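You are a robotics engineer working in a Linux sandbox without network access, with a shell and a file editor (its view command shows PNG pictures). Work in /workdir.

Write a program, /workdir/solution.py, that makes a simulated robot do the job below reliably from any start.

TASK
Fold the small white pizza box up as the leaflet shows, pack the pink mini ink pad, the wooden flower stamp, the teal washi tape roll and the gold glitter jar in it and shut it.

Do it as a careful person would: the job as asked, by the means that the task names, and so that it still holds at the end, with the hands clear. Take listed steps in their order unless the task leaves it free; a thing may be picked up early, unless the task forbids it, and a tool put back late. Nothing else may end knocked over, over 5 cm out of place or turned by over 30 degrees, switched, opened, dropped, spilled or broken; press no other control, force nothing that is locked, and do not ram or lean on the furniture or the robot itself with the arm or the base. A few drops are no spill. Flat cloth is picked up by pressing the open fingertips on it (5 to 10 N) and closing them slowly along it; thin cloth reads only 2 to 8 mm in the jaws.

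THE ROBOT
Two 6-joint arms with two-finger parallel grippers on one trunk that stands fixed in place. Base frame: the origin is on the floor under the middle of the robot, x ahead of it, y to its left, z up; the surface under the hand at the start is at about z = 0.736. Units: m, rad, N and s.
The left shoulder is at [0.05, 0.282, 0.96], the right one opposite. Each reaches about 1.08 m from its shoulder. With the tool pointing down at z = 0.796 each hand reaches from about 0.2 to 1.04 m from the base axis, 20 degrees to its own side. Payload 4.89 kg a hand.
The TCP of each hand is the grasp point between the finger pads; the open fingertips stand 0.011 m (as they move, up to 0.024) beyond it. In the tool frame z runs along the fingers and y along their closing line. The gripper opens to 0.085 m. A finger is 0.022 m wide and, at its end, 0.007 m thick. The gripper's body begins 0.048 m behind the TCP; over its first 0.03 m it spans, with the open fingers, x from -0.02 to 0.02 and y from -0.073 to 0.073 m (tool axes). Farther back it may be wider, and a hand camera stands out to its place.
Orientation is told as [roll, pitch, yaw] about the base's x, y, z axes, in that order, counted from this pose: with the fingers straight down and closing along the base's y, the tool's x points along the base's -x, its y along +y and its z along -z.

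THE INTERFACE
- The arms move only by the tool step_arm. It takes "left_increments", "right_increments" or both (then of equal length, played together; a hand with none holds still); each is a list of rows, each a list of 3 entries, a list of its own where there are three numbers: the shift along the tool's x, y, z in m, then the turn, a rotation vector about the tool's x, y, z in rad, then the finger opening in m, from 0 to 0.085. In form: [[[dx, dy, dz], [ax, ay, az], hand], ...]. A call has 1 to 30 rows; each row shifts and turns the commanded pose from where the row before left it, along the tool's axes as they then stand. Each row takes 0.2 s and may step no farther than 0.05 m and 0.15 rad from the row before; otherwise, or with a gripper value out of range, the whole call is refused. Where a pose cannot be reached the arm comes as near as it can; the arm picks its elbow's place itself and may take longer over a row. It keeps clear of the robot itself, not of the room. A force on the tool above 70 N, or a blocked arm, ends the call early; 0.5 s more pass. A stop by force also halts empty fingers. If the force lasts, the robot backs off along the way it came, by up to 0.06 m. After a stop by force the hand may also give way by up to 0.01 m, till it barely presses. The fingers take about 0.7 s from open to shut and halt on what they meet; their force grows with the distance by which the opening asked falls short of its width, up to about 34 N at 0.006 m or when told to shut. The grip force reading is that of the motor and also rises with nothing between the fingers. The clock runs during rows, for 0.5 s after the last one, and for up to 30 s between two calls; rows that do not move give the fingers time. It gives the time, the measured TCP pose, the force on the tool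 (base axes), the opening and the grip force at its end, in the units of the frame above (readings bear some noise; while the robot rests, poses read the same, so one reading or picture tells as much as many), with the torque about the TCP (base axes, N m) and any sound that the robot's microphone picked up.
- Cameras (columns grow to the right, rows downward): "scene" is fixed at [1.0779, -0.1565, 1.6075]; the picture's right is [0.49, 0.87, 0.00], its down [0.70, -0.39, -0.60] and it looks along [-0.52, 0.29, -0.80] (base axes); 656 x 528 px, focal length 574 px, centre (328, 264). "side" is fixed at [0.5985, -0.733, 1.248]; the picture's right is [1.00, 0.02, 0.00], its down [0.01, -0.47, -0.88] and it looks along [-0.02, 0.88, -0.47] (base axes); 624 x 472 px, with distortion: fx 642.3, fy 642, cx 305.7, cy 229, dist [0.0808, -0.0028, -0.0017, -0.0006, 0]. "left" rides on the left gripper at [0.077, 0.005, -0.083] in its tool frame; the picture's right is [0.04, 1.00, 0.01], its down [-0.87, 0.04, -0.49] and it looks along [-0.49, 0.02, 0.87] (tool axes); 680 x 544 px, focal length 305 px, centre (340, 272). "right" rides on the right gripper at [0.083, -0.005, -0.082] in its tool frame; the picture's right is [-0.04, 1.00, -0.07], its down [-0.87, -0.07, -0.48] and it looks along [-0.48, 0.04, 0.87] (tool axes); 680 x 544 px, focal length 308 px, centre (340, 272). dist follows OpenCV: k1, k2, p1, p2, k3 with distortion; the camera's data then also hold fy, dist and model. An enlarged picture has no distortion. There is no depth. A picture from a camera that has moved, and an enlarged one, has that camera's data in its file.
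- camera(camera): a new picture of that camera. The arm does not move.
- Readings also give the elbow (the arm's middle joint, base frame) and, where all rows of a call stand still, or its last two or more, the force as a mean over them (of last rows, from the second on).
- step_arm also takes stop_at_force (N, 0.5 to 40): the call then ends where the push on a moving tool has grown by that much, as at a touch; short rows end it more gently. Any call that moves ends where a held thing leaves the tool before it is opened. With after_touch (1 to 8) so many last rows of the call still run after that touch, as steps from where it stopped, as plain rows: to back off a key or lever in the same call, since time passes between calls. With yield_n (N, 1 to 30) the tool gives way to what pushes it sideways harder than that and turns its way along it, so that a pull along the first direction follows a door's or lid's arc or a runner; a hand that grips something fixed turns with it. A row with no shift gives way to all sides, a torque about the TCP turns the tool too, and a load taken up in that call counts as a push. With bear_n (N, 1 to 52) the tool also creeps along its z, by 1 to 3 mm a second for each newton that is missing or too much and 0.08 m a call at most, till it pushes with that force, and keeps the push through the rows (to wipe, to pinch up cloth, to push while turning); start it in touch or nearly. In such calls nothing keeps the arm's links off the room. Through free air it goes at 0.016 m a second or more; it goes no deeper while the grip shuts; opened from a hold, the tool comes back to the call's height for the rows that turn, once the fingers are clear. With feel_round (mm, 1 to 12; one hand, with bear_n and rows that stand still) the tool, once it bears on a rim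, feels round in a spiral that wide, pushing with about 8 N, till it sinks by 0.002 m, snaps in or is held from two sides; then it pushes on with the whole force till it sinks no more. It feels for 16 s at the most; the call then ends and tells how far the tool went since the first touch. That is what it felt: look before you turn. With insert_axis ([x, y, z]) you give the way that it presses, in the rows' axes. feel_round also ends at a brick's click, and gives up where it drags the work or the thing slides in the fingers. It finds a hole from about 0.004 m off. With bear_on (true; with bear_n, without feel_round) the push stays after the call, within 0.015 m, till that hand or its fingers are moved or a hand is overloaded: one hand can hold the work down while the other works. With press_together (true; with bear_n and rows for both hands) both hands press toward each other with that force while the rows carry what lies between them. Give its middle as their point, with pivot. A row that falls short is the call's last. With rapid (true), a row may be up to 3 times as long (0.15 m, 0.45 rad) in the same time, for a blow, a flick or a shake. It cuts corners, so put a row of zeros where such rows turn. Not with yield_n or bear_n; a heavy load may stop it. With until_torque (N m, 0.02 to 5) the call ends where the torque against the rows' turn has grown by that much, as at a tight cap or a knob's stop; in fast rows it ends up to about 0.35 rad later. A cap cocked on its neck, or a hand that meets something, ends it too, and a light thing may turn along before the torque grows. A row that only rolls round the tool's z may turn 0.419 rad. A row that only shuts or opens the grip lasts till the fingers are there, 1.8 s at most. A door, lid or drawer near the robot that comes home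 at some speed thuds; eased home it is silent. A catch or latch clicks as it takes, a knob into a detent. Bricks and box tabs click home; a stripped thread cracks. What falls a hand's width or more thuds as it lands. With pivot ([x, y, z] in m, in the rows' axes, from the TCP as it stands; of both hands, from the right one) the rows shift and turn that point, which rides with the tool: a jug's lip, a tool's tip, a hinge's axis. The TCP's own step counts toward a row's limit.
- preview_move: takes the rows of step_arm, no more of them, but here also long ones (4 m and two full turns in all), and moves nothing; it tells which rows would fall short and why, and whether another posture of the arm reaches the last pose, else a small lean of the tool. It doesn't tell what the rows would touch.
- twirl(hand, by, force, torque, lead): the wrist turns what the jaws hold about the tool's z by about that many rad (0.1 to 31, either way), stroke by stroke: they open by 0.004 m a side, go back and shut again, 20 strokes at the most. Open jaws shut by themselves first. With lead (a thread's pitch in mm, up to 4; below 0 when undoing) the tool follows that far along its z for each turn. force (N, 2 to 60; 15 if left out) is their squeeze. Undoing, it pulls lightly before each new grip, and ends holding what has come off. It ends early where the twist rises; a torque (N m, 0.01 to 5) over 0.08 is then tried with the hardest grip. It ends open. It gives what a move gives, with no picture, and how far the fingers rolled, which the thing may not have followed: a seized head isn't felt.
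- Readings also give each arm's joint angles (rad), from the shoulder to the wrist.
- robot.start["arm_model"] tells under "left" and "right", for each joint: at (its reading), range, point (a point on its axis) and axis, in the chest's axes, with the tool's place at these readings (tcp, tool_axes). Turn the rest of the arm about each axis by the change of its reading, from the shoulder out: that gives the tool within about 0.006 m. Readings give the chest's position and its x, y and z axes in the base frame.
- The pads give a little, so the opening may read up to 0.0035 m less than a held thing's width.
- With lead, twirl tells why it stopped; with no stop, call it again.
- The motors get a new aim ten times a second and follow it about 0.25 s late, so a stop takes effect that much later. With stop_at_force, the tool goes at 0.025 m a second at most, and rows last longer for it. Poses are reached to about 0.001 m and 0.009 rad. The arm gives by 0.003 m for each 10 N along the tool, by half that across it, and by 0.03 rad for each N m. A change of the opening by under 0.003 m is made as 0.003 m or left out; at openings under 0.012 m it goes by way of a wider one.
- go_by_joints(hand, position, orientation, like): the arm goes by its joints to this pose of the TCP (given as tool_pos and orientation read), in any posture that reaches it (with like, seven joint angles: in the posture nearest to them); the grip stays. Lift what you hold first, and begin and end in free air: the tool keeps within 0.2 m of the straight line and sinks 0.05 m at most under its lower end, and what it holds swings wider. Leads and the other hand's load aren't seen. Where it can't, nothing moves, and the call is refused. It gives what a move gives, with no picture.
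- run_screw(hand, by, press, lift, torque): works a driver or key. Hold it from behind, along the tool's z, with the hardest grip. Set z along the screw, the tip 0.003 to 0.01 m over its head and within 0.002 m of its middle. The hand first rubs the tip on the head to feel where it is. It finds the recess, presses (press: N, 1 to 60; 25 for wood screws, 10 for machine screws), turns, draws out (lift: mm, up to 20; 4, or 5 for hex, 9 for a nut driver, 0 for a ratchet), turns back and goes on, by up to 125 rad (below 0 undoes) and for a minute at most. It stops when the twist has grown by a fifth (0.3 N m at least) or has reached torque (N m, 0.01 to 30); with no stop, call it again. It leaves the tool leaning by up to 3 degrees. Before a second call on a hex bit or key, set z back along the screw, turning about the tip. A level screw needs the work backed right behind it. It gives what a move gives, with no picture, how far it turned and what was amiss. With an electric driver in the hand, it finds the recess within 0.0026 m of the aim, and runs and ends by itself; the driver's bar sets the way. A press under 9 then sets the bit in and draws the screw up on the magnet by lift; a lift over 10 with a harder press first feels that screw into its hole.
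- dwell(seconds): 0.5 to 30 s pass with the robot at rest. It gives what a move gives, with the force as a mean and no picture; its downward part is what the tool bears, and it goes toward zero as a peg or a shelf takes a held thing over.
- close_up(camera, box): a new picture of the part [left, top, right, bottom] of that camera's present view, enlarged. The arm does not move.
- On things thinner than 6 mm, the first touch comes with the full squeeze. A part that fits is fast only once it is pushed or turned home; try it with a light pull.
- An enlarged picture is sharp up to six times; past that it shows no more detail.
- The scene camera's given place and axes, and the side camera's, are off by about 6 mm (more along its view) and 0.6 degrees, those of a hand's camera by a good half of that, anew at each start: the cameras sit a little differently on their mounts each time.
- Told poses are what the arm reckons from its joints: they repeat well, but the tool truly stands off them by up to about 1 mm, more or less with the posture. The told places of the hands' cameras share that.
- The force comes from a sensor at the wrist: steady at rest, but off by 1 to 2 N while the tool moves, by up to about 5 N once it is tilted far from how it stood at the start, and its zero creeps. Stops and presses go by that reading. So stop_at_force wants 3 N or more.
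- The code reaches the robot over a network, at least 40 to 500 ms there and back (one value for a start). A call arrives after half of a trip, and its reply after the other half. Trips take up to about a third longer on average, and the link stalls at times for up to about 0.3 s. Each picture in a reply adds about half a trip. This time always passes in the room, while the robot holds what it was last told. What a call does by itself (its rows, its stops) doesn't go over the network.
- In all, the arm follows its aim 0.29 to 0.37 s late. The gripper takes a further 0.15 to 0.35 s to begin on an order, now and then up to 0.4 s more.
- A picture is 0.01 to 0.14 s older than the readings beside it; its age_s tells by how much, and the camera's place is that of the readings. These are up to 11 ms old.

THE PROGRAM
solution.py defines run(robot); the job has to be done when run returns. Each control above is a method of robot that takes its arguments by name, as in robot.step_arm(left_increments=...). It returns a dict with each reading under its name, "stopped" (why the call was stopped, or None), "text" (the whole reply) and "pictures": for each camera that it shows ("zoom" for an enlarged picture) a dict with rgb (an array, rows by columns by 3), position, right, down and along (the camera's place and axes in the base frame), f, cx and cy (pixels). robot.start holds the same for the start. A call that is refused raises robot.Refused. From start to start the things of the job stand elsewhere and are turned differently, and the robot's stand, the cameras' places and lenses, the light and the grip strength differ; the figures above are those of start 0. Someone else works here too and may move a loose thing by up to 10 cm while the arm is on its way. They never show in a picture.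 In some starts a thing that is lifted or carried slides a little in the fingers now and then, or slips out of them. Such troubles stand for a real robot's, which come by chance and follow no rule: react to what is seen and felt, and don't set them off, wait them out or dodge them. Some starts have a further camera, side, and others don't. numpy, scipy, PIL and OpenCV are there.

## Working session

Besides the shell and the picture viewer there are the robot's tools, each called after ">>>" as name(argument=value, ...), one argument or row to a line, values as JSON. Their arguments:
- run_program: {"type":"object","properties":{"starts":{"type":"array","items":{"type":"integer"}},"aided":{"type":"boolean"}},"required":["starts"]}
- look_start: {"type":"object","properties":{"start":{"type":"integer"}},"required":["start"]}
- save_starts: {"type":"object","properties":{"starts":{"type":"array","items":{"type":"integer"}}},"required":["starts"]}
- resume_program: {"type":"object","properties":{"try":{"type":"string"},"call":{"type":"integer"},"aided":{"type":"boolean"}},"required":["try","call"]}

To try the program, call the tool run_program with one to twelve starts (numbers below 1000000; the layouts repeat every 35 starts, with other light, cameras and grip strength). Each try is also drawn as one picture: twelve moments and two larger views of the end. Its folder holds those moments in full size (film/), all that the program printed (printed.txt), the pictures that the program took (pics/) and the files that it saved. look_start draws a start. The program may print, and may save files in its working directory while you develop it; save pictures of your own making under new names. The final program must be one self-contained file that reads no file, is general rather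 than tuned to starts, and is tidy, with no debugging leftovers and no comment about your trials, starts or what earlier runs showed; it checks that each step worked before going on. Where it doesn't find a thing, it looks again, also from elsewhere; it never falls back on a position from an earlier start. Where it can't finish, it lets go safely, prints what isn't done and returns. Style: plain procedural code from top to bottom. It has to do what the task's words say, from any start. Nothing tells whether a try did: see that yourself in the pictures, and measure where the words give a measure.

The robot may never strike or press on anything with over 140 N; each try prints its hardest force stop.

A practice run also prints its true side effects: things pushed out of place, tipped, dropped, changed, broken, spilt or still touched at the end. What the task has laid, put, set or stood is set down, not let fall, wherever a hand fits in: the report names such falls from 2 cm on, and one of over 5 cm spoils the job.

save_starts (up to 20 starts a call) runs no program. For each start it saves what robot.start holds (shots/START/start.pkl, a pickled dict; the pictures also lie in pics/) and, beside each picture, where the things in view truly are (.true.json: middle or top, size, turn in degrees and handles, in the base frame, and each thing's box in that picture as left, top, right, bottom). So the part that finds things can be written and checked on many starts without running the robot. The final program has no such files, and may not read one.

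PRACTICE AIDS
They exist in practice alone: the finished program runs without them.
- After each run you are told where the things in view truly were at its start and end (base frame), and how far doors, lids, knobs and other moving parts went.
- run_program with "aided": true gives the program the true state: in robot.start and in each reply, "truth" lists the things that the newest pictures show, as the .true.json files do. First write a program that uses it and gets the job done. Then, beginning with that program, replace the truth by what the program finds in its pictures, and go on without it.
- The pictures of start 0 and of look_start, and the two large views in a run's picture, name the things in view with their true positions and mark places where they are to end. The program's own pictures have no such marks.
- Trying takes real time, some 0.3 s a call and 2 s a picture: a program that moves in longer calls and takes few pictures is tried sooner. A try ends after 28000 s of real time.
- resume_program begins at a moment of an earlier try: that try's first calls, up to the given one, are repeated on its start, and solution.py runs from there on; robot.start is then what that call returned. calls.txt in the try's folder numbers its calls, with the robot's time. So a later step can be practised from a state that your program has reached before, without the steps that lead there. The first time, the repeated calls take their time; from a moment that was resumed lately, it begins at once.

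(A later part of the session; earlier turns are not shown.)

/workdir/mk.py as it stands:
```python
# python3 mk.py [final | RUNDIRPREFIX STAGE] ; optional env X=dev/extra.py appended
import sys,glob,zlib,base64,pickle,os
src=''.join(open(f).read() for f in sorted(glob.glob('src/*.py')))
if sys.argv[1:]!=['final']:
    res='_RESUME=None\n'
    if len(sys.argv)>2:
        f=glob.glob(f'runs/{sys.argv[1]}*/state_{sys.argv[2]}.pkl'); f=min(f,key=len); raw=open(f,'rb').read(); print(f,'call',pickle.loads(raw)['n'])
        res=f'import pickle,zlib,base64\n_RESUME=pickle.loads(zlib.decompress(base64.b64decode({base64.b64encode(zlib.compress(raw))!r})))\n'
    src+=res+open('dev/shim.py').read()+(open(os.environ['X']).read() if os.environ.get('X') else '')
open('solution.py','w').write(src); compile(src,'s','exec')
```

View /workdir/tmp/a.png

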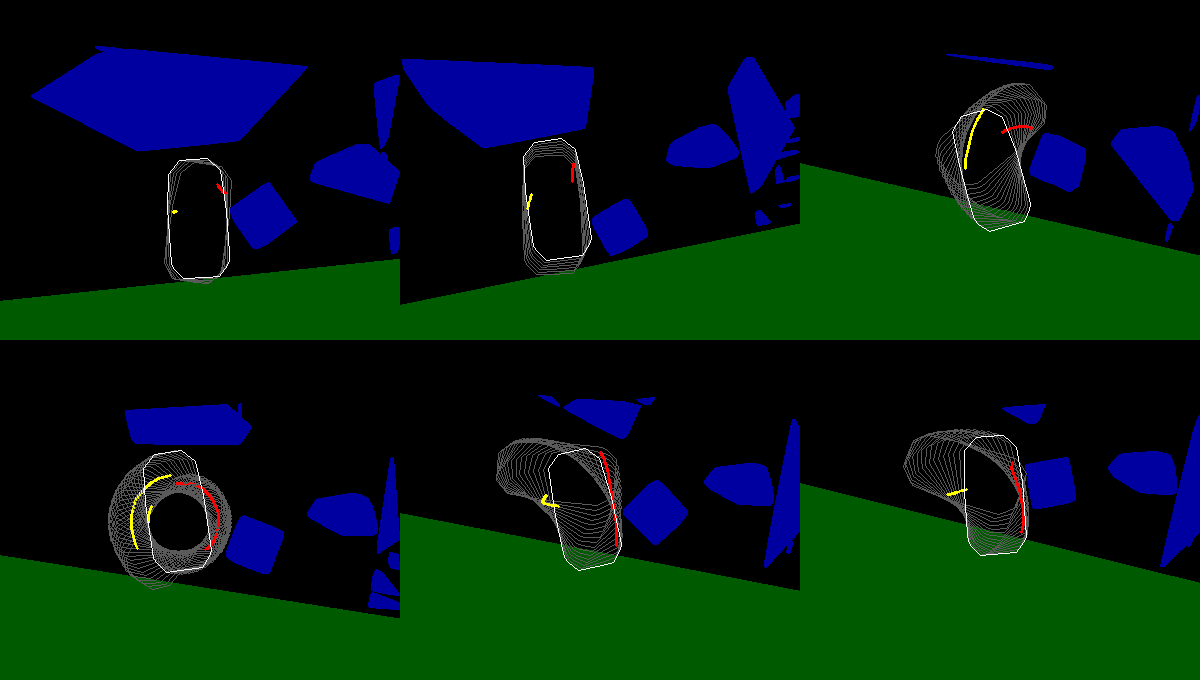

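```bash
cd /workdir && wc -l src/*.py dev/shim.py mk.py
```

```text
   97 src/a_base.py
  113 src/b_move.py
  247 src/c_see.py
  257 src/d_table.py
  219 src/e_fold.py
   12 src/z_run.py
   53 dev/shim.py
   10 mk.py
 1008 total
```

```bash
cd /workdir && cat src/a_base.py src/b_move.py
```

```text
"""Fold the pizza box, pack the four craft things into it and shut it.

Lengths are in mm and angles in degrees. Box coordinates have their origin on the table under the
middle of the box floor, with x to the right, y toward the lid and z up.
A hand is named by its side of the box: -1 is left and +1 is right.
"""
import re

import cv2
import numpy as np
from scipy import ndimage
from scipy.optimize import least_squares
from scipy.spatial.transform import Rotation

LEFT, RIGHT = -1, 1
HANDS = {LEFT: 'left', RIGHT: 'right'}
OPEN = 85.0
WRIST_LENGTH = 242.0
WRIST_NEAREST, WRIST_FARTHEST = 300.0, 895.0
UP = np.array([0.0, 0.0, 1.0])

state = {}


class Unfinished(Exception):
    """A step cannot be completed."""


class Blocked(Exception):
    """An arm was stopped or fell short of its aim."""


# ---------------------------------------------------------------- geometry

def cos(angle):
    return np.cos(np.radians(angle))


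def sin(angle):
    return np.sin(np.radians(angle))


def turn(axis, angle):
    return Rotation.from_rotvec(np.radians(angle) * np.asarray(axis, float)).as_matrix()


def heading(angle):
    return np.array([cos(angle), sin(angle), 0.0])


def bearing(vector):
    return np.degrees(np.arctan2(vector[..., 1], vector[..., 0]))


def wrap(angle, period=360):
    return (angle + period / 2) % period - period / 2


def length(vector):
    return np.linalg.norm(vector, axis=-1)


def to_world(points, pose=None):
    """Box coordinates to the base frame; a pose is (x, y, table height, yaw)."""
    pose = state['box'] if pose is None else pose
    return np.asarray(points, float) @ turn(UP, pose[3]).T + pose[:3]


def to_box(points):
    return (np.asarray(points, float) - state['box'][:3]) @ turn(UP, state['box'][3])


def tool_axes(azimuth, lean=0.0, roll=0.0):
    """Tool orientation: the side without the camera faces the azimuth, and the tip leans that way."""
    return turn(UP, azimuth) @ turn((0, 1, 0), -lean) @ turn((1, 0, 0), roll) @ np.diag([-1.0, 1.0, -1.0])


def tip_offset(gap, spot=(0, 0)):
    """From the TCP to a spot at the level of the fingertips, in tool axes."""
    return np.array([*spot, np.interp(gap, [20, 35, 50, 70, 85], [24, 23, 21, 16.3, 11])])


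def world_pose(point, gap, azimuth, lean=0.0, roll=0.0, spot=(0, 0)):
    """The pose (TCP, axes, opening) that puts a spot of the fingertips on a point."""
    axes = tool_axes(azimuth, lean, roll)
    return np.asarray(point, float) - axes @ tip_offset(gap, spot), axes, gap


def box_pose(point, gap, azimuth, lean=0.0, roll=0.0, spot=(0, 0)):
    return world_pose(to_world(point), gap, azimuth + state['box'][3], lean, roll, spot)


def inward(hand):
    """The box azimuth at which a hand faces the box from its own side."""
    return 90 + 90 * hand


# ---------------------------------------------------------------- moving the arms

def call(control, **arguments):
    reply = getattr(state['robot'], control)(**arguments)
    if 'left_tool_pos' in reply:
        state['reading'] = reply
    state['clicks'] += sum(line.count('click') for line in reply['text'].split('\n') if line.startswith('heard'))
    return reply


def reading(hand, name):
    return np.array(state['reading'][f'{HANDS[hand]}_{name}'], float)


def measured(hand):
    axes = Rotation.from_euler('xyz', reading(hand, 'orientation')).as_matrix() @ tool_axes(0)
    return 1000 * reading(hand, 'tool_pos'), axes


def fingertip(hand, spot=(0, 0)):
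    tcp, axes = measured(hand)
    return tcp + axes @ tip_offset(state['aims'][hand][2], spot)


def aim_at_measured(hand):
    state['aims'][hand] = (*measured(hand), state['aims'][hand][2])


def blend(start, end, share):
    swing = Rotation.from_matrix(start[1].T @ end[1]).as_rotvec()
    return start[0] + share * (end[0] - start[0]), start[1] @ Rotation.from_rotvec(share * swing).as_matrix(), end[2]


def increment(start, end):
    return [(start[1].T @ (end[0] - start[0]) / 1000).tolist(),
            Rotation.from_matrix(start[1].T @ end[1]).as_rotvec().tolist(), float(end[2]) / 1000]


def move_hands(paths, step=40, wait=0):
    """Takes each hand through its poses, at most step mm a row, then stands still for wait rows."""
    rows = {hand: [state['aims'][hand]] for hand in paths}
    for poses in zip(*paths.values()):
        legs = [increment(rows[hand][-1], pose) for hand, pose in zip(paths, poses)]
        count = int(max(max(1000 * length(shift) / step, length(swing) / 0.14) for shift, swing, _ in legs)) + 1
        for hand, pose in zip(paths, poses):
            rows[hand] += [blend(rows[hand][-1], pose, (k + 1) / count) for k in range(count)]
    rows = {hand: poses[1:] + poses[-1:] * wait for hand, poses in rows.items()}
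    while any(rows.values()):
        reply = call('step_arm', **{f'{HANDS[hand]}_increments': list(map(increment, [state['aims'][hand]] + poses,
                                                                          poses[:30])) for hand, poses in rows.items()})
        stop = reply['stopped'] or ('out of reach' if 'out of reach' in reply['text'] else '')
        row = re.search(r'row (\d+)', stop)
        for hand, poses in rows.items():
            done = int(row.group(1)) if row else len(poses[:30])
            state['aims'][hand], rows[hand] = poses[done - 1], poses[done - bool(stop):]
            if not stop and length(measured(hand)[0] - poses[done - 1][0]) > 25:
                stop = 'an arm fell short'
        if stop:
            for hand in paths:
                aim_at_measured(hand)
            if 'held thing' not in stop:
                raise Blocked(stop)
            if state['carrying']:
                state['carrying'] = False
                raise Blocked(stop)


def move(hand, *poses, step=40, wait=0):
    move_hands({hand: poses}, step, wait)


def set_gap(hand, gap, wait=3):
    move(hand, (*state['aims'][hand][:2], gap), wait=wait)
    return 1000 * float(reading(hand, 'grip_width'))


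def raised(pose, height):
    """The pose lifted until its fingertips are at least so high over the table."""
    tcp, axes, gap = pose
    return tcp + UP * max(0, state['box'][2] + height - (tcp + axes @ tip_offset(gap))[2]), axes, gap


def travel(targets, height=75):
    """Goes up, across at no less than the height, and down to the targets."""
    move_hands({hand: [raised(state['aims'][hand], height), raised(pose, height), pose]
                for hand, pose in targets.items()})


def arm_base(hand):
    return np.array([60.0, -420.0 * hand, 960.0])


def out_of_reach(hand, wrists):
    """By how much wrist places lie too near to or too far from the arm's base."""
    distance = length(wrists[..., :2] - arm_base(hand)[:2])
    return np.maximum(WRIST_NEAREST - distance, distance - WRIST_FARTHEST).clip(0)


def within_reach(hand, pose):
    """The pose shifted level until the arm can take it."""
    wrist = pose[0] - WRIST_LENGTH * pose[1][:, 2] - arm_base(hand)
    distance = length(wrist[:2])
    allowed = np.clip(distance, WRIST_NEAREST, np.sqrt(WRIST_FARTHEST ** 2 - 1.2 * wrist[2] ** 2))
    return pose[0] + (allowed - distance) * heading(bearing(wrist)), pose[1], pose[2]


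def hold_down(hand, x, y, gap=0, depth=12, height=75):
    """Presses the flat card onto the table, leaning away to the hand's own side."""
    above, pressed = (box_pose((x, y, z), gap, inward(hand), 27, spot=(11, 0)) for z in (9, 3 - depth))
    travel({hand: above}, height)
    move(hand, pressed, step=4, wait=1)
```

```bash
cd /workdir && cat src/c_see.py src/d_table.py
```

```text
# ---------------------------------------------------------------- model of the card

# Panel: parent, a point of its crease, the way it points when flat, and the cut edges of its right
# half, with the card to their left. Panels beside the middle line have a mirrored twin.
MIDDLE_PANELS = {
    'floor': (None, (0, 0), 0, [[(23.5, -77.3), (23.5, -72.7), (60, -72.7), (60, -77.3), (23.5, -77.3)]]),
    'front': ('floor', (0, -81.6), -90, [[(78, -120.7), (78, -81.6)]]),
    'top': ('front', (0, -120.7), -90, [[(76, -127.3), (76, -120.7)]]),
    'inner': ('top', (0, -127.3), -90, [[(0, -164), (23, -164)], [(25, -166.8), (58, -166.8)],
                                        [(60, -164), (71.5, -164), (74, -127.3)]]),
    'back': ('floor', (0, 81.6), 90, [[(76.3, 81.6), (76.3, 120.7)]]),
    'lid': ('back', (0, 120.7), 90, [[(72.3, 120.7), (72.3, 126.5)], [(72.3, 267), (72.3, 273.7)]]),
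    'flap': ('lid', (0, 273.7), 90, [[(66.5, 273.7), (55, 304.5), (0, 304.5)]]),
}
TWIN_PANELS = {
    'side': ('floor', (76.5, 0), 0, [[(116, -78.2), (116, 78.2)]]),
    'front ear': ('side', (79.3, -78.2), -90,
                  [[(79.3, -80), (79.3, -128), (105, -128), (114.2, -107), (114.2, -80)]]),
    'back ear': ('side', (79.3, 78.2), 90,
                 [[(114.2, 80), (114.2, 105), (104.5, 124.3), (79.3, 124.3), (79.3, 80)]]),
    'wing': ('lid', (72.35, 200), 0,
             [[(72.3, 126.5), (80, 129), (88, 136), (95, 146), (103.5, 163), (103.5, 254.5), (72.3, 267)]]),
}
UNCUT_CORNERS = {'floor': [(76.5, -81.6), (76.5, 81.6)], 'side': [(76.5, -78.2), (76.5, 78.2)]}


def make_panel(name, parent, crease, way, cuts, mirrors):
    points, normals = [], []
    for line in cuts:
        for a, b in zip(np.array(line[:-1], float), np.array(line[1:], float)):
            count = max(1, round(length(b - a) / 4))
            points += [[*(a + (b - a) * (k + 0.5) / count), 1.5] for k in range(count)]
            normals += [heading(bearing(b - a) - 90)] * count
    corners = [corner for line in cuts for corner in line] + UNCUT_CORNERS.get(name, [])
    flips = [np.array([m, 1.0, 1.0]) for m in mirrors]
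    hull = cv2.convexHull(np.vstack([corners * f[:2] for f in flips]).astype(np.float32))[:, 0]
    return {'parent': parent, 'crease': (*crease, 1.5) * flips[0], 'axis': np.cross(heading(way) * flips[0], UP),
            'points': np.vstack([points * f for f in flips]), 'normals': np.vstack([normals * f for f in flips]),
            'hull': hull}


def make_panels():
    panels = {name: make_panel(name, *data, HANDS) for name, data in MIDDLE_PANELS.items()}
    for name, (parent, *data) in TWIN_PANELS.items():
        for side in HANDS:
            panels[name, side] = make_panel(name, (parent, side) if parent in TWIN_PANELS else parent, *data, [side])
    return panels


PANELS = make_panels()


def both(*names):
    return [(name, side) for name in names for side in HANDS]


def panel_frames(pose, folds):
    """For each panel, the rotation and shift that take it from the flat blank to the base frame."""
    frames = {None: (turn(UP, pose[3]), pose[:3])}
    for name, panel in PANELS.items():
        rotation, shift = frames[name] = frames[panel['parent']]
        if folds.get(name):
            folded = rotation @ turn(panel['axis'], folds[name])
            frames[name] = folded, shift + (rotation - folded) @ panel['crease']
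    return frames


# ---------------------------------------------------------------- seeing the box

MAP_CELL = 4.0
MAP_CORNER = np.array([0.0, -700.0])
MAP_SHAPE = (340, 400)


def project(view, points, mount=None):
    """Pixels of points; the mount is the small shift and turn by which the camera's data are off."""
    mount = state['mounts'][view['hand']] if mount is None else mount
    local = (points - view['eye']) @ (view['axes'].T @ turn(mount[3:], 1)) + mount[:3]
    return view['centre'] + view['focal'] * local[..., :2] / np.maximum(local[..., 2:], 1)


def make_view(hand, picture, tcp, axes, gap):
    """A hand camera's picture, cut off above the fingers."""
    view = {'hand': hand, 'eye': 1000 * np.array(picture['position']),
            'axes': np.array([picture['right'], picture['down'], picture['along']]),
            'focal': np.array([picture['f'], picture.get('fy', picture['f'])]),
            'centre': np.array([picture['cx'], picture['cy']]) - 0.5}
    rgb = np.ascontiguousarray(picture['rgb'], np.float32)
    if picture.get('dist') is not None:
        matrix = np.vstack([np.column_stack([np.diag(view['focal']), view['centre']]), UP])
        rgb = cv2.undistort(rgb, matrix, np.array(picture['dist'], float))
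    tips = np.array([tcp + axes @ tip_offset(gap, (11, side * (gap / 2 + 7))) for side in HANDS])
    view['rgb'] = rgb[:int(project(view, tips)[:, 1].min()) - 14]
    view['grey'] = cv2.GaussianBlur(view['rgb'].mean(2), (0, 0), 0.6)
    return view


def in_picture(view, pixels, margin=4):
    return ((pixels > margin) & (pixels < np.array(view['grey'].shape[::-1]) - 1 - margin)).all(-1)


def sample(image, pixels):
    flat = pixels.reshape(-1, pixels.shape[-2], 2).astype(np.float32)
    found = cv2.remap(image, flat, None, cv2.INTER_LINEAR, borderMode=cv2.BORDER_REPLICATE)
    return found.reshape(pixels.shape[:-1] + image.shape[2:])


def hidden(points, eye, frames, own):
    """Which points lie behind another panel."""
    covered = np.zeros(len(points), bool)
    for name, panel in PANELS.items():
        rotation, shift = frames[name]
        local, source = (points - shift) @ rotation - 1.5 * UP, (eye - shift) @ rotation - 1.5 * UP
        crossing = local[:, 2] * source[2] < 0
        if name != own and crossing.any():
            local = local[crossing]
            hits = (local + (source - local) * local[:, 2:] / (local[:, 2:] - source[2]))[:, None, :2] - panel['hull']
            sides = np.roll(panel['hull'], -1, 0) - panel['hull']
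            covered[crossing] |= (sides[:, 0] * hits[..., 1] - sides[:, 1] * hits[..., 0] > 0).all(1)
    return covered


def rim_in_view(view, frames, name):
    """The visible rim of a panel's white face: its flat points, their pixels and the outward directions."""
    panel, (rotation, shift) = PANELS[name], frames[name]
    source = (view['eye'] - shift) @ rotation
    points = panel['points'] + 1.5 * UP * np.sign(source[2] - 1.5)
    world = points @ rotation.T + shift
    pixels = project(view, world)
    along = project(view, world + np.cross(UP, panel['normals']) @ rotation.T) - pixels
    outward = np.sign(source[2] - 1.5) * along[:, ::-1] * (-1, 1) / (length(along)[:, None] + 1e-9)
    rays = (source - points) / length(source - points)[:, None]
    contrast = ((rays * panel['normals']).sum(1) > 0.2) | (rotation[2, 2] > 0.97)
    keep = contrast & in_picture(view, pixels) & (length(along) > 0.3) & ~hidden(world, view['eye'], frames, name)
    return points[keep], pixels[keep], outward[keep]


def darkening(view, pixels, outward, offsets):
    """How much darker the picture gets outward, at offsets from the given pixels."""
    line = pixels[:, None] + offsets[:, None] * outward[:, None]
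    aside = (outward[:, ::-1] * (-1, 1))[:, None]
    inner, outer = (sum(sample(view['grey'], line + step * outward[:, None] + k * aside) for k in (-2, -1, 0, 1, 2))
                    for step in (-1, 1))
    return (inner - outer) / (inner.max(1, keepdims=True) + 100)


def rim_match(views, pose, folds, names):
    """For each visible rim point of the named panels, from 0 to 1, how well a picture shows an edge there."""
    frames, found = panel_frames(pose, folds), [np.zeros(1)]
    for view in views:
        for name in names:
            _, pixels, outward = rim_in_view(view, frames, name)
            if len(pixels):
                drop = darkening(view, pixels, outward, np.array([-0.8, 0, 0.8])).max(1).clip(0)
                found.append(drop ** 2 / (drop ** 2 + (0.03 if frames[name][0][2, 2] > 0.97 else 0.12) ** 2))
    return np.concatenate(found)


def rim_edges(views, pose, folds, names, reach):
    """Pairs the rim points with the nearest clear edges in the pictures."""
    frames, pairs = panel_frames(pose, folds), []
    offsets = np.arange(-reach, reach + 0.1, 0.25)
    for view in views:
        for name in names:
            points, pixels, outward = rim_in_view(view, frames, name)
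            if len(pixels):
                drop = darkening(view, pixels, outward, offsets)
                peaks = (drop == ndimage.maximum_filter1d(drop, 7, 1)) & (abs(offsets) < reach)
                best = (peaks * np.tanh(drop / 0.15) * np.exp(-(offsets / reach) ** 2)).argmax(1)
                weight = ((peaks * drop)[np.arange(len(best)), best] / 0.06 - 0.3).clip(0, 1)
                pairs.append((view, name, points, pixels + offsets[best, None] * outward, outward * weight[:, None]))
    return pairs


def fit_box(views, pose, names, loose=(), height=False, mounts=False, reaches=(14, 8, 4, 2.5)):
    """Fits the box's pose to the named panels' rims; loose folds, the height and the camera mounts may go along."""
    folds = dict(state['folds'])
    spread = [30, 30, 10 * height, 10] + [10] * len(loose) + [3 * mounts, 3 * mounts, 6 * mounts,
                                                               0.3 * mounts, 0.3 * mounts, 0.3 * mounts] * 2
    spread = np.array(spread, float)
    first = np.r_[pose, [folds[name] for name in loose], state['mounts'][LEFT], state['mounts'][RIGHT]]
    change = np.zeros(np.count_nonzero(spread))

    def unpack(change):
        values = first.copy()
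        values[spread > 0] += change * spread[spread > 0]
        return values[:4], {**folds, **dict(zip(loose, values[4:]))}, {LEFT: values[-12:-6], RIGHT: values[-6:]}

    def errors(change, pairs, scale):
        pose, folds, cameras = unpack(change)
        frames, off = panel_frames(pose, folds), [np.zeros(1)]
        for view, name, points, found, outward in pairs:
            pixels = project(view, points @ frames[name][0].T + frames[name][1], cameras[view['hand']])
            off.append(((pixels - found) * outward).sum(1))
        off = np.concatenate(off)
        return np.r_[np.sign(off) * scale * np.sqrt(np.log1p((off / scale) ** 2)), change]

    for reach in reaches:
        pairs = rim_edges(views, pose, folds, names, reach)
        change = least_squares(errors, change, args=(pairs, reach / 4), max_nfev=12).x
        pose, folds, state['mounts'] = unpack(change)
    return pose, folds, rim_match(views, pose, folds, names).mean()


def map_points(height, fine=1):
    cells = (np.indices((MAP_SHAPE[0] * fine, MAP_SHAPE[1] * fine)).transpose(1, 2, 0) + 0.5) / fine - 0.5
    return np.dstack([MAP_CORNER + cells * MAP_CELL, np.full(cells.shape[:2], height)])


def line_map(views, height):
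    """Edges seen from above at a height: for each view and cell a complex number with twice their angle."""
    points, maps, weights = map_points(height, 2), [], []
    for view in views:
        pixels = project(view, points)
        grey = np.log(cv2.GaussianBlur(sample(view['grey'], pixels), (0, 0), 0.7) + 20)
        slope = np.gradient(grey, axis=0) + 1j * np.gradient(grey, axis=1)
        lines = ndimage.gaussian_filter(slope ** 2, 1) / (ndimage.gaussian_filter(abs(slope) ** 2, 1) + 0.015 ** 2)
        weight = in_picture(view, pixels) / length(points - view['eye']) ** 3
        maps.append(ndimage.uniform_filter(lines, 4)[1::2, 1::2])
        weights.append(weight[::2, ::2])
    return (np.array(maps) * weights).sum(0) / (np.sum(weights, 0) + 1e-15), np.sum(weights, 0) > 0


def box_candidates(views, names, yaws):
    """The poses anywhere on the table at which the level rims of the named panels match best."""
    table = state['box'][2]
    frames = panel_frames(np.zeros(4), state['folds'])
    points = np.vstack([PANELS[name]['points'] @ frames[name][0].T + frames[name][1] for name in names])
    along = np.vstack([np.cross(UP, PANELS[name]['normals']) @ frames[name][0].T for name in names])
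    scores, half = np.zeros((len(yaws), *MAP_SHAPE), np.float32), 80
    for level in (3, 41):
        on_level = (abs(points[:, 2] - level) < 5) & (abs(along[:, 2]) < 0.3)
        if on_level.sum() > 20:
            lines = np.pad(line_map(views, table + level)[0], half)
            lines = np.dstack([lines.real, lines.imag]).astype(np.float32)
            for score, yaw in zip(scores, yaws):
                cells = np.round(points[on_level] @ turn(UP, yaw).T / MAP_CELL).astype(int) + half
                twice = 2 * (bearing(along[on_level]) + yaw + 90)
                stencil = np.zeros((2 * half + 1, 2 * half + 1, 2), np.float32)
                np.add.at(stencil, (cells[:, 0], cells[:, 1]), np.column_stack([cos(twice), sin(twice)]))
                score += cv2.matchTemplate(lines, stencil, cv2.TM_CCORR)
    for _ in range(6):
        k, i, j = np.unravel_index(scores.argmax(), scores.shape)
        scores[max(k - 3, 0):k + 4, max(i - 3, 0):i + 4, max(j - 3, 0):j + 4] = 0
        yield np.r_[MAP_CORNER + MAP_CELL * np.array([i, j]), table, yaws[k]]


# ---------------------------------------------------------------- looking

def take_view(hand):
    picture = call('camera', camera=HANDS[hand])['pictures'][HANDS[hand]]
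    if length(measured(hand)[0] - state['aims'][hand][0]) > 1:
        aim_at_measured(hand)
    return make_view(hand, picture, *measured(hand), state['aims'][hand][2])


def views_from(poses, height):
    travel({hand: within_reach(hand, pose) for hand, pose in poses.items()}, height)
    call('dwell', seconds=0.5)
    return [take_view(hand) for hand in poses]


def views_of_box(hands=HANDS, y=0, height=100):
    """Pictures of the box from its left and from its right."""
    ahead = np.clip(state['box'][3] + 90, -20, 25)
    return views_from({hand: world_pose(to_world((0, y, 160)) - 90 * heading(ahead + 90 * hand), OPEN,
                                        ahead + 90 * hand, 20) for hand in hands}, height)


def search_box(views, names, yaws, height=False):
    fits = [fit_box(views, pose, names, height=height) for pose in box_candidates(views, names, yaws)]
    return max(fits, key=lambda fit: fit[2])


def measure_fold(views, name):
    """The angle of a crease at which its panel's rim matches the pictures best."""
    angles = np.arange(-20.0, 135.0)
    scores = [(rim_match(views, state['box'], {**state['folds'], name: a}, [name]) - 0.35).sum() for a in angles]
    state['folds'][name] = angles[ndimage.gaussian_filter1d(scores, 1.0).argmax()]


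def look(firm, unsure=(), hands=HANDS, y=0, height=100):
    """Finds the box by its firm panels, then measures the unsure creases."""
    for wider in (False, True):
        if wider:
            state['box'] = search_box(survey(), firm, state['box'][3] + np.arange(-60, 61, 3))[0]
        for _ in range(2):
            views = views_of_box(HANDS if wider else hands, y, height)
            pose, _, match = fit_box(views, state['box'], firm)
            if match < 0.7:
                pose, _, match = search_box(views, firm, state['box'][3] + np.arange(-60, 61, 3))
            if match < 0.62:
                break
            shift, state['box'] = length(pose[:2] - state['box'][:2]), pose
            if shift < 40:
                for name in unsure:
                    measure_fold(views, name)
                return views
    raise Unfinished('the box is not to be found')


def survey():
    """Pictures of the whole table from high above."""
    return [view for x, lean in ((510, -30), (600, 0), (785, 22))
            for view in views_from({hand: world_pose((x, -250 * hand, state['box'][2] + 330), OPEN, 0, lean)
                                    for hand in HANDS}, 250)]


def map_table(views):
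    """Finds the table's front edge, and each cell's distance from whatever else stands on the table."""
    points, detail, seen = map_points(state['box'][2], 2), 0, 1e-15
    for view in views:
        pixels = project(view, points)
        colour = np.log(sample(view['rgb'], pixels) + 20)
        sharp = length(cv2.GaussianBlur(colour, (0, 0), 0.8) - cv2.GaussianBlur(colour, (0, 0), 2.5))
        weight = in_picture(view, pixels) / length(points - view['eye']) ** 3
        detail, seen = detail + ndimage.maximum_filter(sharp, 3) * weight, seen + weight
    detail, points = (detail / seen)[::2, ::2], map_points(state['box'][2])

    middle = to_world((0, 66, 0))
    angle, back, aside = np.meshgrid(np.arange(-35, 35, 0.5), np.arange(0, 500, 4), np.arange(-500, 400, 10),
                                     indexing='ij')
    lines = np.stack([middle[0] - back * cos(angle) - aside * sin(angle),
                      middle[1] - back * sin(angle) + aside * cos(angle)], -1)
    cover = on_map(np.minimum(detail / 0.12, 1), lines).mean(2)
    nearest = np.flatnonzero(cover.max(0) > 0.8 * cover.max())[0]
    i, j = np.unravel_index(ndimage.uniform_filter(cover, 3)[:, :nearest + 6].argmax(), cover[:, :nearest + 6].shape)
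    state['edge'] = heading(angle[i, j, 0])[:2], middle @ heading(angle[i, j, 0]) - back[i, j, 0]

    card = np.zeros(MAP_SHAPE, np.uint8)
    for panel in PANELS.values():
        corners = (to_world(np.pad(panel['hull'], ((0, 0), (0, 1))))[:, :2] - MAP_CORNER) / MAP_CELL
        cv2.fillConvexPoly(card, corners[:, ::-1].round().astype(np.int32), 1)
    things = (detail > 0.07) & (on_table(points) > 24) & (ndimage.distance_transform_edt(card == 0) > 3.5)
    taken = np.zeros(MAP_SHAPE, np.uint8)
    for contour in cv2.findContours(things.astype(np.uint8), cv2.RETR_EXTERNAL, cv2.CHAIN_APPROX_NONE)[0]:
        if len(contour) > 30:
            cv2.fillConvexPoly(taken, cv2.convexHull(contour), 1)
    state['room'] = MAP_CELL * (ndimage.distance_transform_edt(1 - taken) - ndimage.distance_transform_edt(taken))


def on_map(cells, points):
    return ndimage.map_coordinates(cells, np.moveaxis((points[..., :2] - MAP_CORNER) / MAP_CELL, -1, 0),
                                   order=1, mode='nearest')


def on_table(points):
    """How far points lie behind the table's front edge."""
    return points[..., :2] @ state['edge'][0] - state['edge'][1]


def find_blank():
    """Finds the flat blank, feels the table's height on it and trues up the hand cameras by it."""
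    for _ in range(4):
        views = survey()
        pose, _, match = search_box(views, PANELS, np.arange(-270.0, 90.0, 3), height=True)
        if match < 0.55:
            continue
        state['box'] = pose
        map_table(views)
        spot = to_world((0, 30, 0))
        azimuth = bearing(spot - arm_base(LEFT)) - np.interp(length((spot - arm_base(LEFT))[:2]), [450, 750], [80, 20])
        high, low = (world_pose(spot + UP * z, 0, azimuth, 27, spot=(11, 0)) for z in (20, -14))
        travel({LEFT: high, RIGHT: world_pose((500, -300, pose[2] + 300), OPEN, 45, 10)}, 300)
        for share in np.arange(1, 12) / 11:
            move(LEFT, blend(high, low, share))
            if (measured(LEFT)[0] - state['aims'][LEFT][0])[2] > 2:
                break
        state['box'][2] = fingertip(LEFT, (11, 0))[2] - 3
        near = views_of_box(y=30)
        again, _, match = fit_box(near, state['box'], PANELS, reaches=(20, 14, 8))
        if length(again[:2] - pose[:2]) < 20:
            state['box'] = fit_box(views + near, again, PANELS, mounts=True, reaches=(14, 14, 8, 4, 2.5, 2))[0]
            if rim_match(near, state['box'], state['folds'], PANELS).mean() > 0.7:
                return
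            state['mounts'] = {hand: np.zeros(6) for hand in HANDS}
    raise Unfinished('the flat box is not to be found')


# ---------------------------------------------------------------- sliding the box to where it can be worked on

def mirrored(*points):
    return np.array([(side * x, y, 0.0) for x, y in points for side in HANDS])


TRAY_OUTLINE = [(78, y) for y in range(-84, 125, 26)]
LID_OUTLINE = [(95, 146), (104, 163), (104, 193), (104, 224), (104, 255), (80, 280), (55, 305), (18, 305)]
BLANK_OUTLINE = [(24, -167), (72, -167), (105, -128)] + [(116, y) for y in range(-107, 125, 28)] + LID_OUTLINE

# For each part of the job: the room it needs, the points that must be on the table, and where the wrists go.
NEEDS = {
    'sides': (mirrored(*BLANK_OUTLINE, (140, -12), (140, 12)), mirrored((60, -60)),
              {hand: [(150 * hand, 0, 0), (125 * hand, -115, 0), (125 * hand, 115, 0)] for hand in HANDS}),
    'front': (mirrored(*TRAY_OUTLINE, *LID_OUTLINE, (75, -120), (72, -167)), mirrored((10, -135)),
              {LEFT: [(-180, -77, 0), (-125, 40, 0)], RIGHT: [(0, -200, 0), (0, -45, 0)]}),
    'lid': (mirrored(*TRAY_OUTLINE, *LID_OUTLINE, (122, 185), (20, 322)), mirrored((60, 15)),
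            {LEFT: [(-150, 185, 0), (-15, 338, 0)], RIGHT: [(140, 185, 0), (0, -100, 0), (0, 95, 0)]}),
    'packing': (mirrored(*TRAY_OUTLINE, (75, 180), (75, 240), (20, 270)), mirrored((70, -78)),
                {LEFT: [(-85, 240, 0), (-85, -90, 0)], RIGHT: [(-35, 35, 0), (150, 110, 0), (200, -78, 0)]}),
}


def shortfall(job, places, yaw):
    """How many mm of room, table and reach a job lacks with the box at each of the places."""
    outline, support, wrists = NEEDS[job]

    def placed(points):
        return places[..., None, :2] + (np.asarray(points, float) @ turn(UP, yaw).T)[:, :2]

    return ((8 - on_map(state['room'], placed(outline))).clip(0).max(-1) + (-on_table(placed(support))).clip(0).max(-1)
            + sum(out_of_reach(hand, placed(wrists[hand])).max(-1) for hand in HANDS) * 1.5)


def places_around():
    return state['box'][:2] + 8.0 * (np.indices((81, 81)).reshape(2, -1).T - 40)


def straight_ahead(places):
    """The direction halfway between the two arms' directions to a place."""
    return sum(bearing(places[..., :2] - arm_base(hand)[:2]) for hand in HANDS) / 2


def working_pose():
    """A pose with the lid pointing away from the robot that suits all parts of the job."""
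    places, yaws = places_around(), np.arange(-102, -69, 4)
    costs = [sum(shortfall(job, places, yaw) * (1 if job == 'sides' else 0.15) for job in NEEDS)
             + 0.03 * length(places - state['box'][:2]) + 0.3 * abs(yaw + 90 - 0.5 * straight_ahead(places))
             for yaw in yaws]
    k, i = np.unravel_index(np.argmin(costs), np.shape(costs))
    return np.r_[places[i], state['box'][2], yaws[k]]


def sliding_path(goal):
    """Poses from the blank's to the goal that keep it on the table and clear of other things."""
    count = int(max(abs(goal[3] - state['box'][3]) / 5, length(goal[:2] - state['box'][:2]) / 15)) + 3
    path, outline = np.linspace(state['box'], goal, count), mirrored(*BLANK_OUTLINE)

    def bent(change):
        return path + np.pad(change.reshape(-1, 2), ((1, 1), (0, 2)))

    def costs(change):
        rims = np.array([to_world(outline, pose) for pose in bent(change)])
        middles = np.array([to_world((0, 66, 0), pose) for pose in bent(change)])
        return np.r_[np.diff(middles, axis=0).ravel(), 2 * (12 - on_map(state['room'], rims)).clip(0).ravel(),
                     (110 - on_table(middles)).clip(0)]

    return bent(least_squares(costs, np.zeros(2 * count - 4), x_scale=20, max_nfev=40).x)


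def sliding_grip(path):
    """Two spots on ears or wings, and the hands' azimuths, by which the blank can be led farthest along the path."""
    spots, options = mirrored((96, -101), (96, 100), (87, 200)), {LEFT: [], RIGHT: []}
    ahead = straight_ahead(path[0])
    for hand in HANDS:
        for spot in spots:
            track = np.array([to_world(spot, pose) for pose in path])
            for azimuth in ahead + hand * np.array([90, 60, 30]):
                wrists = track - (WRIST_LENGTH + 24) * sin(27) * heading(azimuth)
                options[hand].append((track, azimuth, (out_of_reach(hand, wrists) < 10) & (on_table(track) > 15)))
    grips = []
    for left in options[LEFT]:
        for right in options[RIGHT]:
            apart = (left[0] - right[0]) @ heading(ahead + 90)
            count = np.cumprod(left[2] & right[2] & (apart > 125) & (length(left[0] - right[0]) > 185)).sum()
            grips.append((count, apart[:max(count, 1)].min() + right[1] - left[1], {LEFT: left[:2], RIGHT: right[:2]}))
    count, _, grip = max(grips, key=lambda option: option[:2])
    return {hand: (track[:count], azimuth) for hand, (track, azimuth) in grip.items()} if count > 1 else None


def turn_blank():
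    """Turns the flat blank into the working pose under two pressing fingertips."""
    goal = working_pose()
    for _ in range(8):
        if abs(goal[3] - state['box'][3]) < 6 and length(goal[:2] - state['box'][:2]) < 15:
            return
        grip = sliding_grip(sliding_path(goal))
        if grip is None:
            break

        def poses(z):
            return {hand: [world_pose(point + UP * z, 0, azimuth, 27, spot=(11, 0)) for point in track]
                    for hand, (track, azimuth) in grip.items()}

        travel({hand: track[0] for hand, track in poses(12).items()}, 90)
        move_hands({hand: track[:1] for hand, track in poses(-2).items()}, step=4)
        move_hands(poses(-2), step=12, wait=1)
        move_hands({hand: track[-1:] for hand, track in poses(20).items()}, step=6)
        look(PANELS, y=30)
    raise Unfinished('the flat box cannot be turned to face the robot')


def make_room_for(job, firm, y=0):
    """Slides the box under one fingertip if the next job cannot be done where it lies."""
    places = places_around()
    costs = shortfall(job, places, state['box'][3]) + 0.1 * length(places - state['box'][:2])
    if shortfall(job, state['box'], state['box'][3]) > costs.min() + 8:
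        hold_down(LEFT, 0, y, depth=6)
        tcp, axes, gap = state['aims'][LEFT]
        end = tcp + np.r_[places[costs.argmin()] - state['box'][:2], 0], axes, gap
        move(LEFT, end, end, raised(end, 25), step=8)
        state['box'][:2] = places[costs.argmin()]
        look(firm)
```

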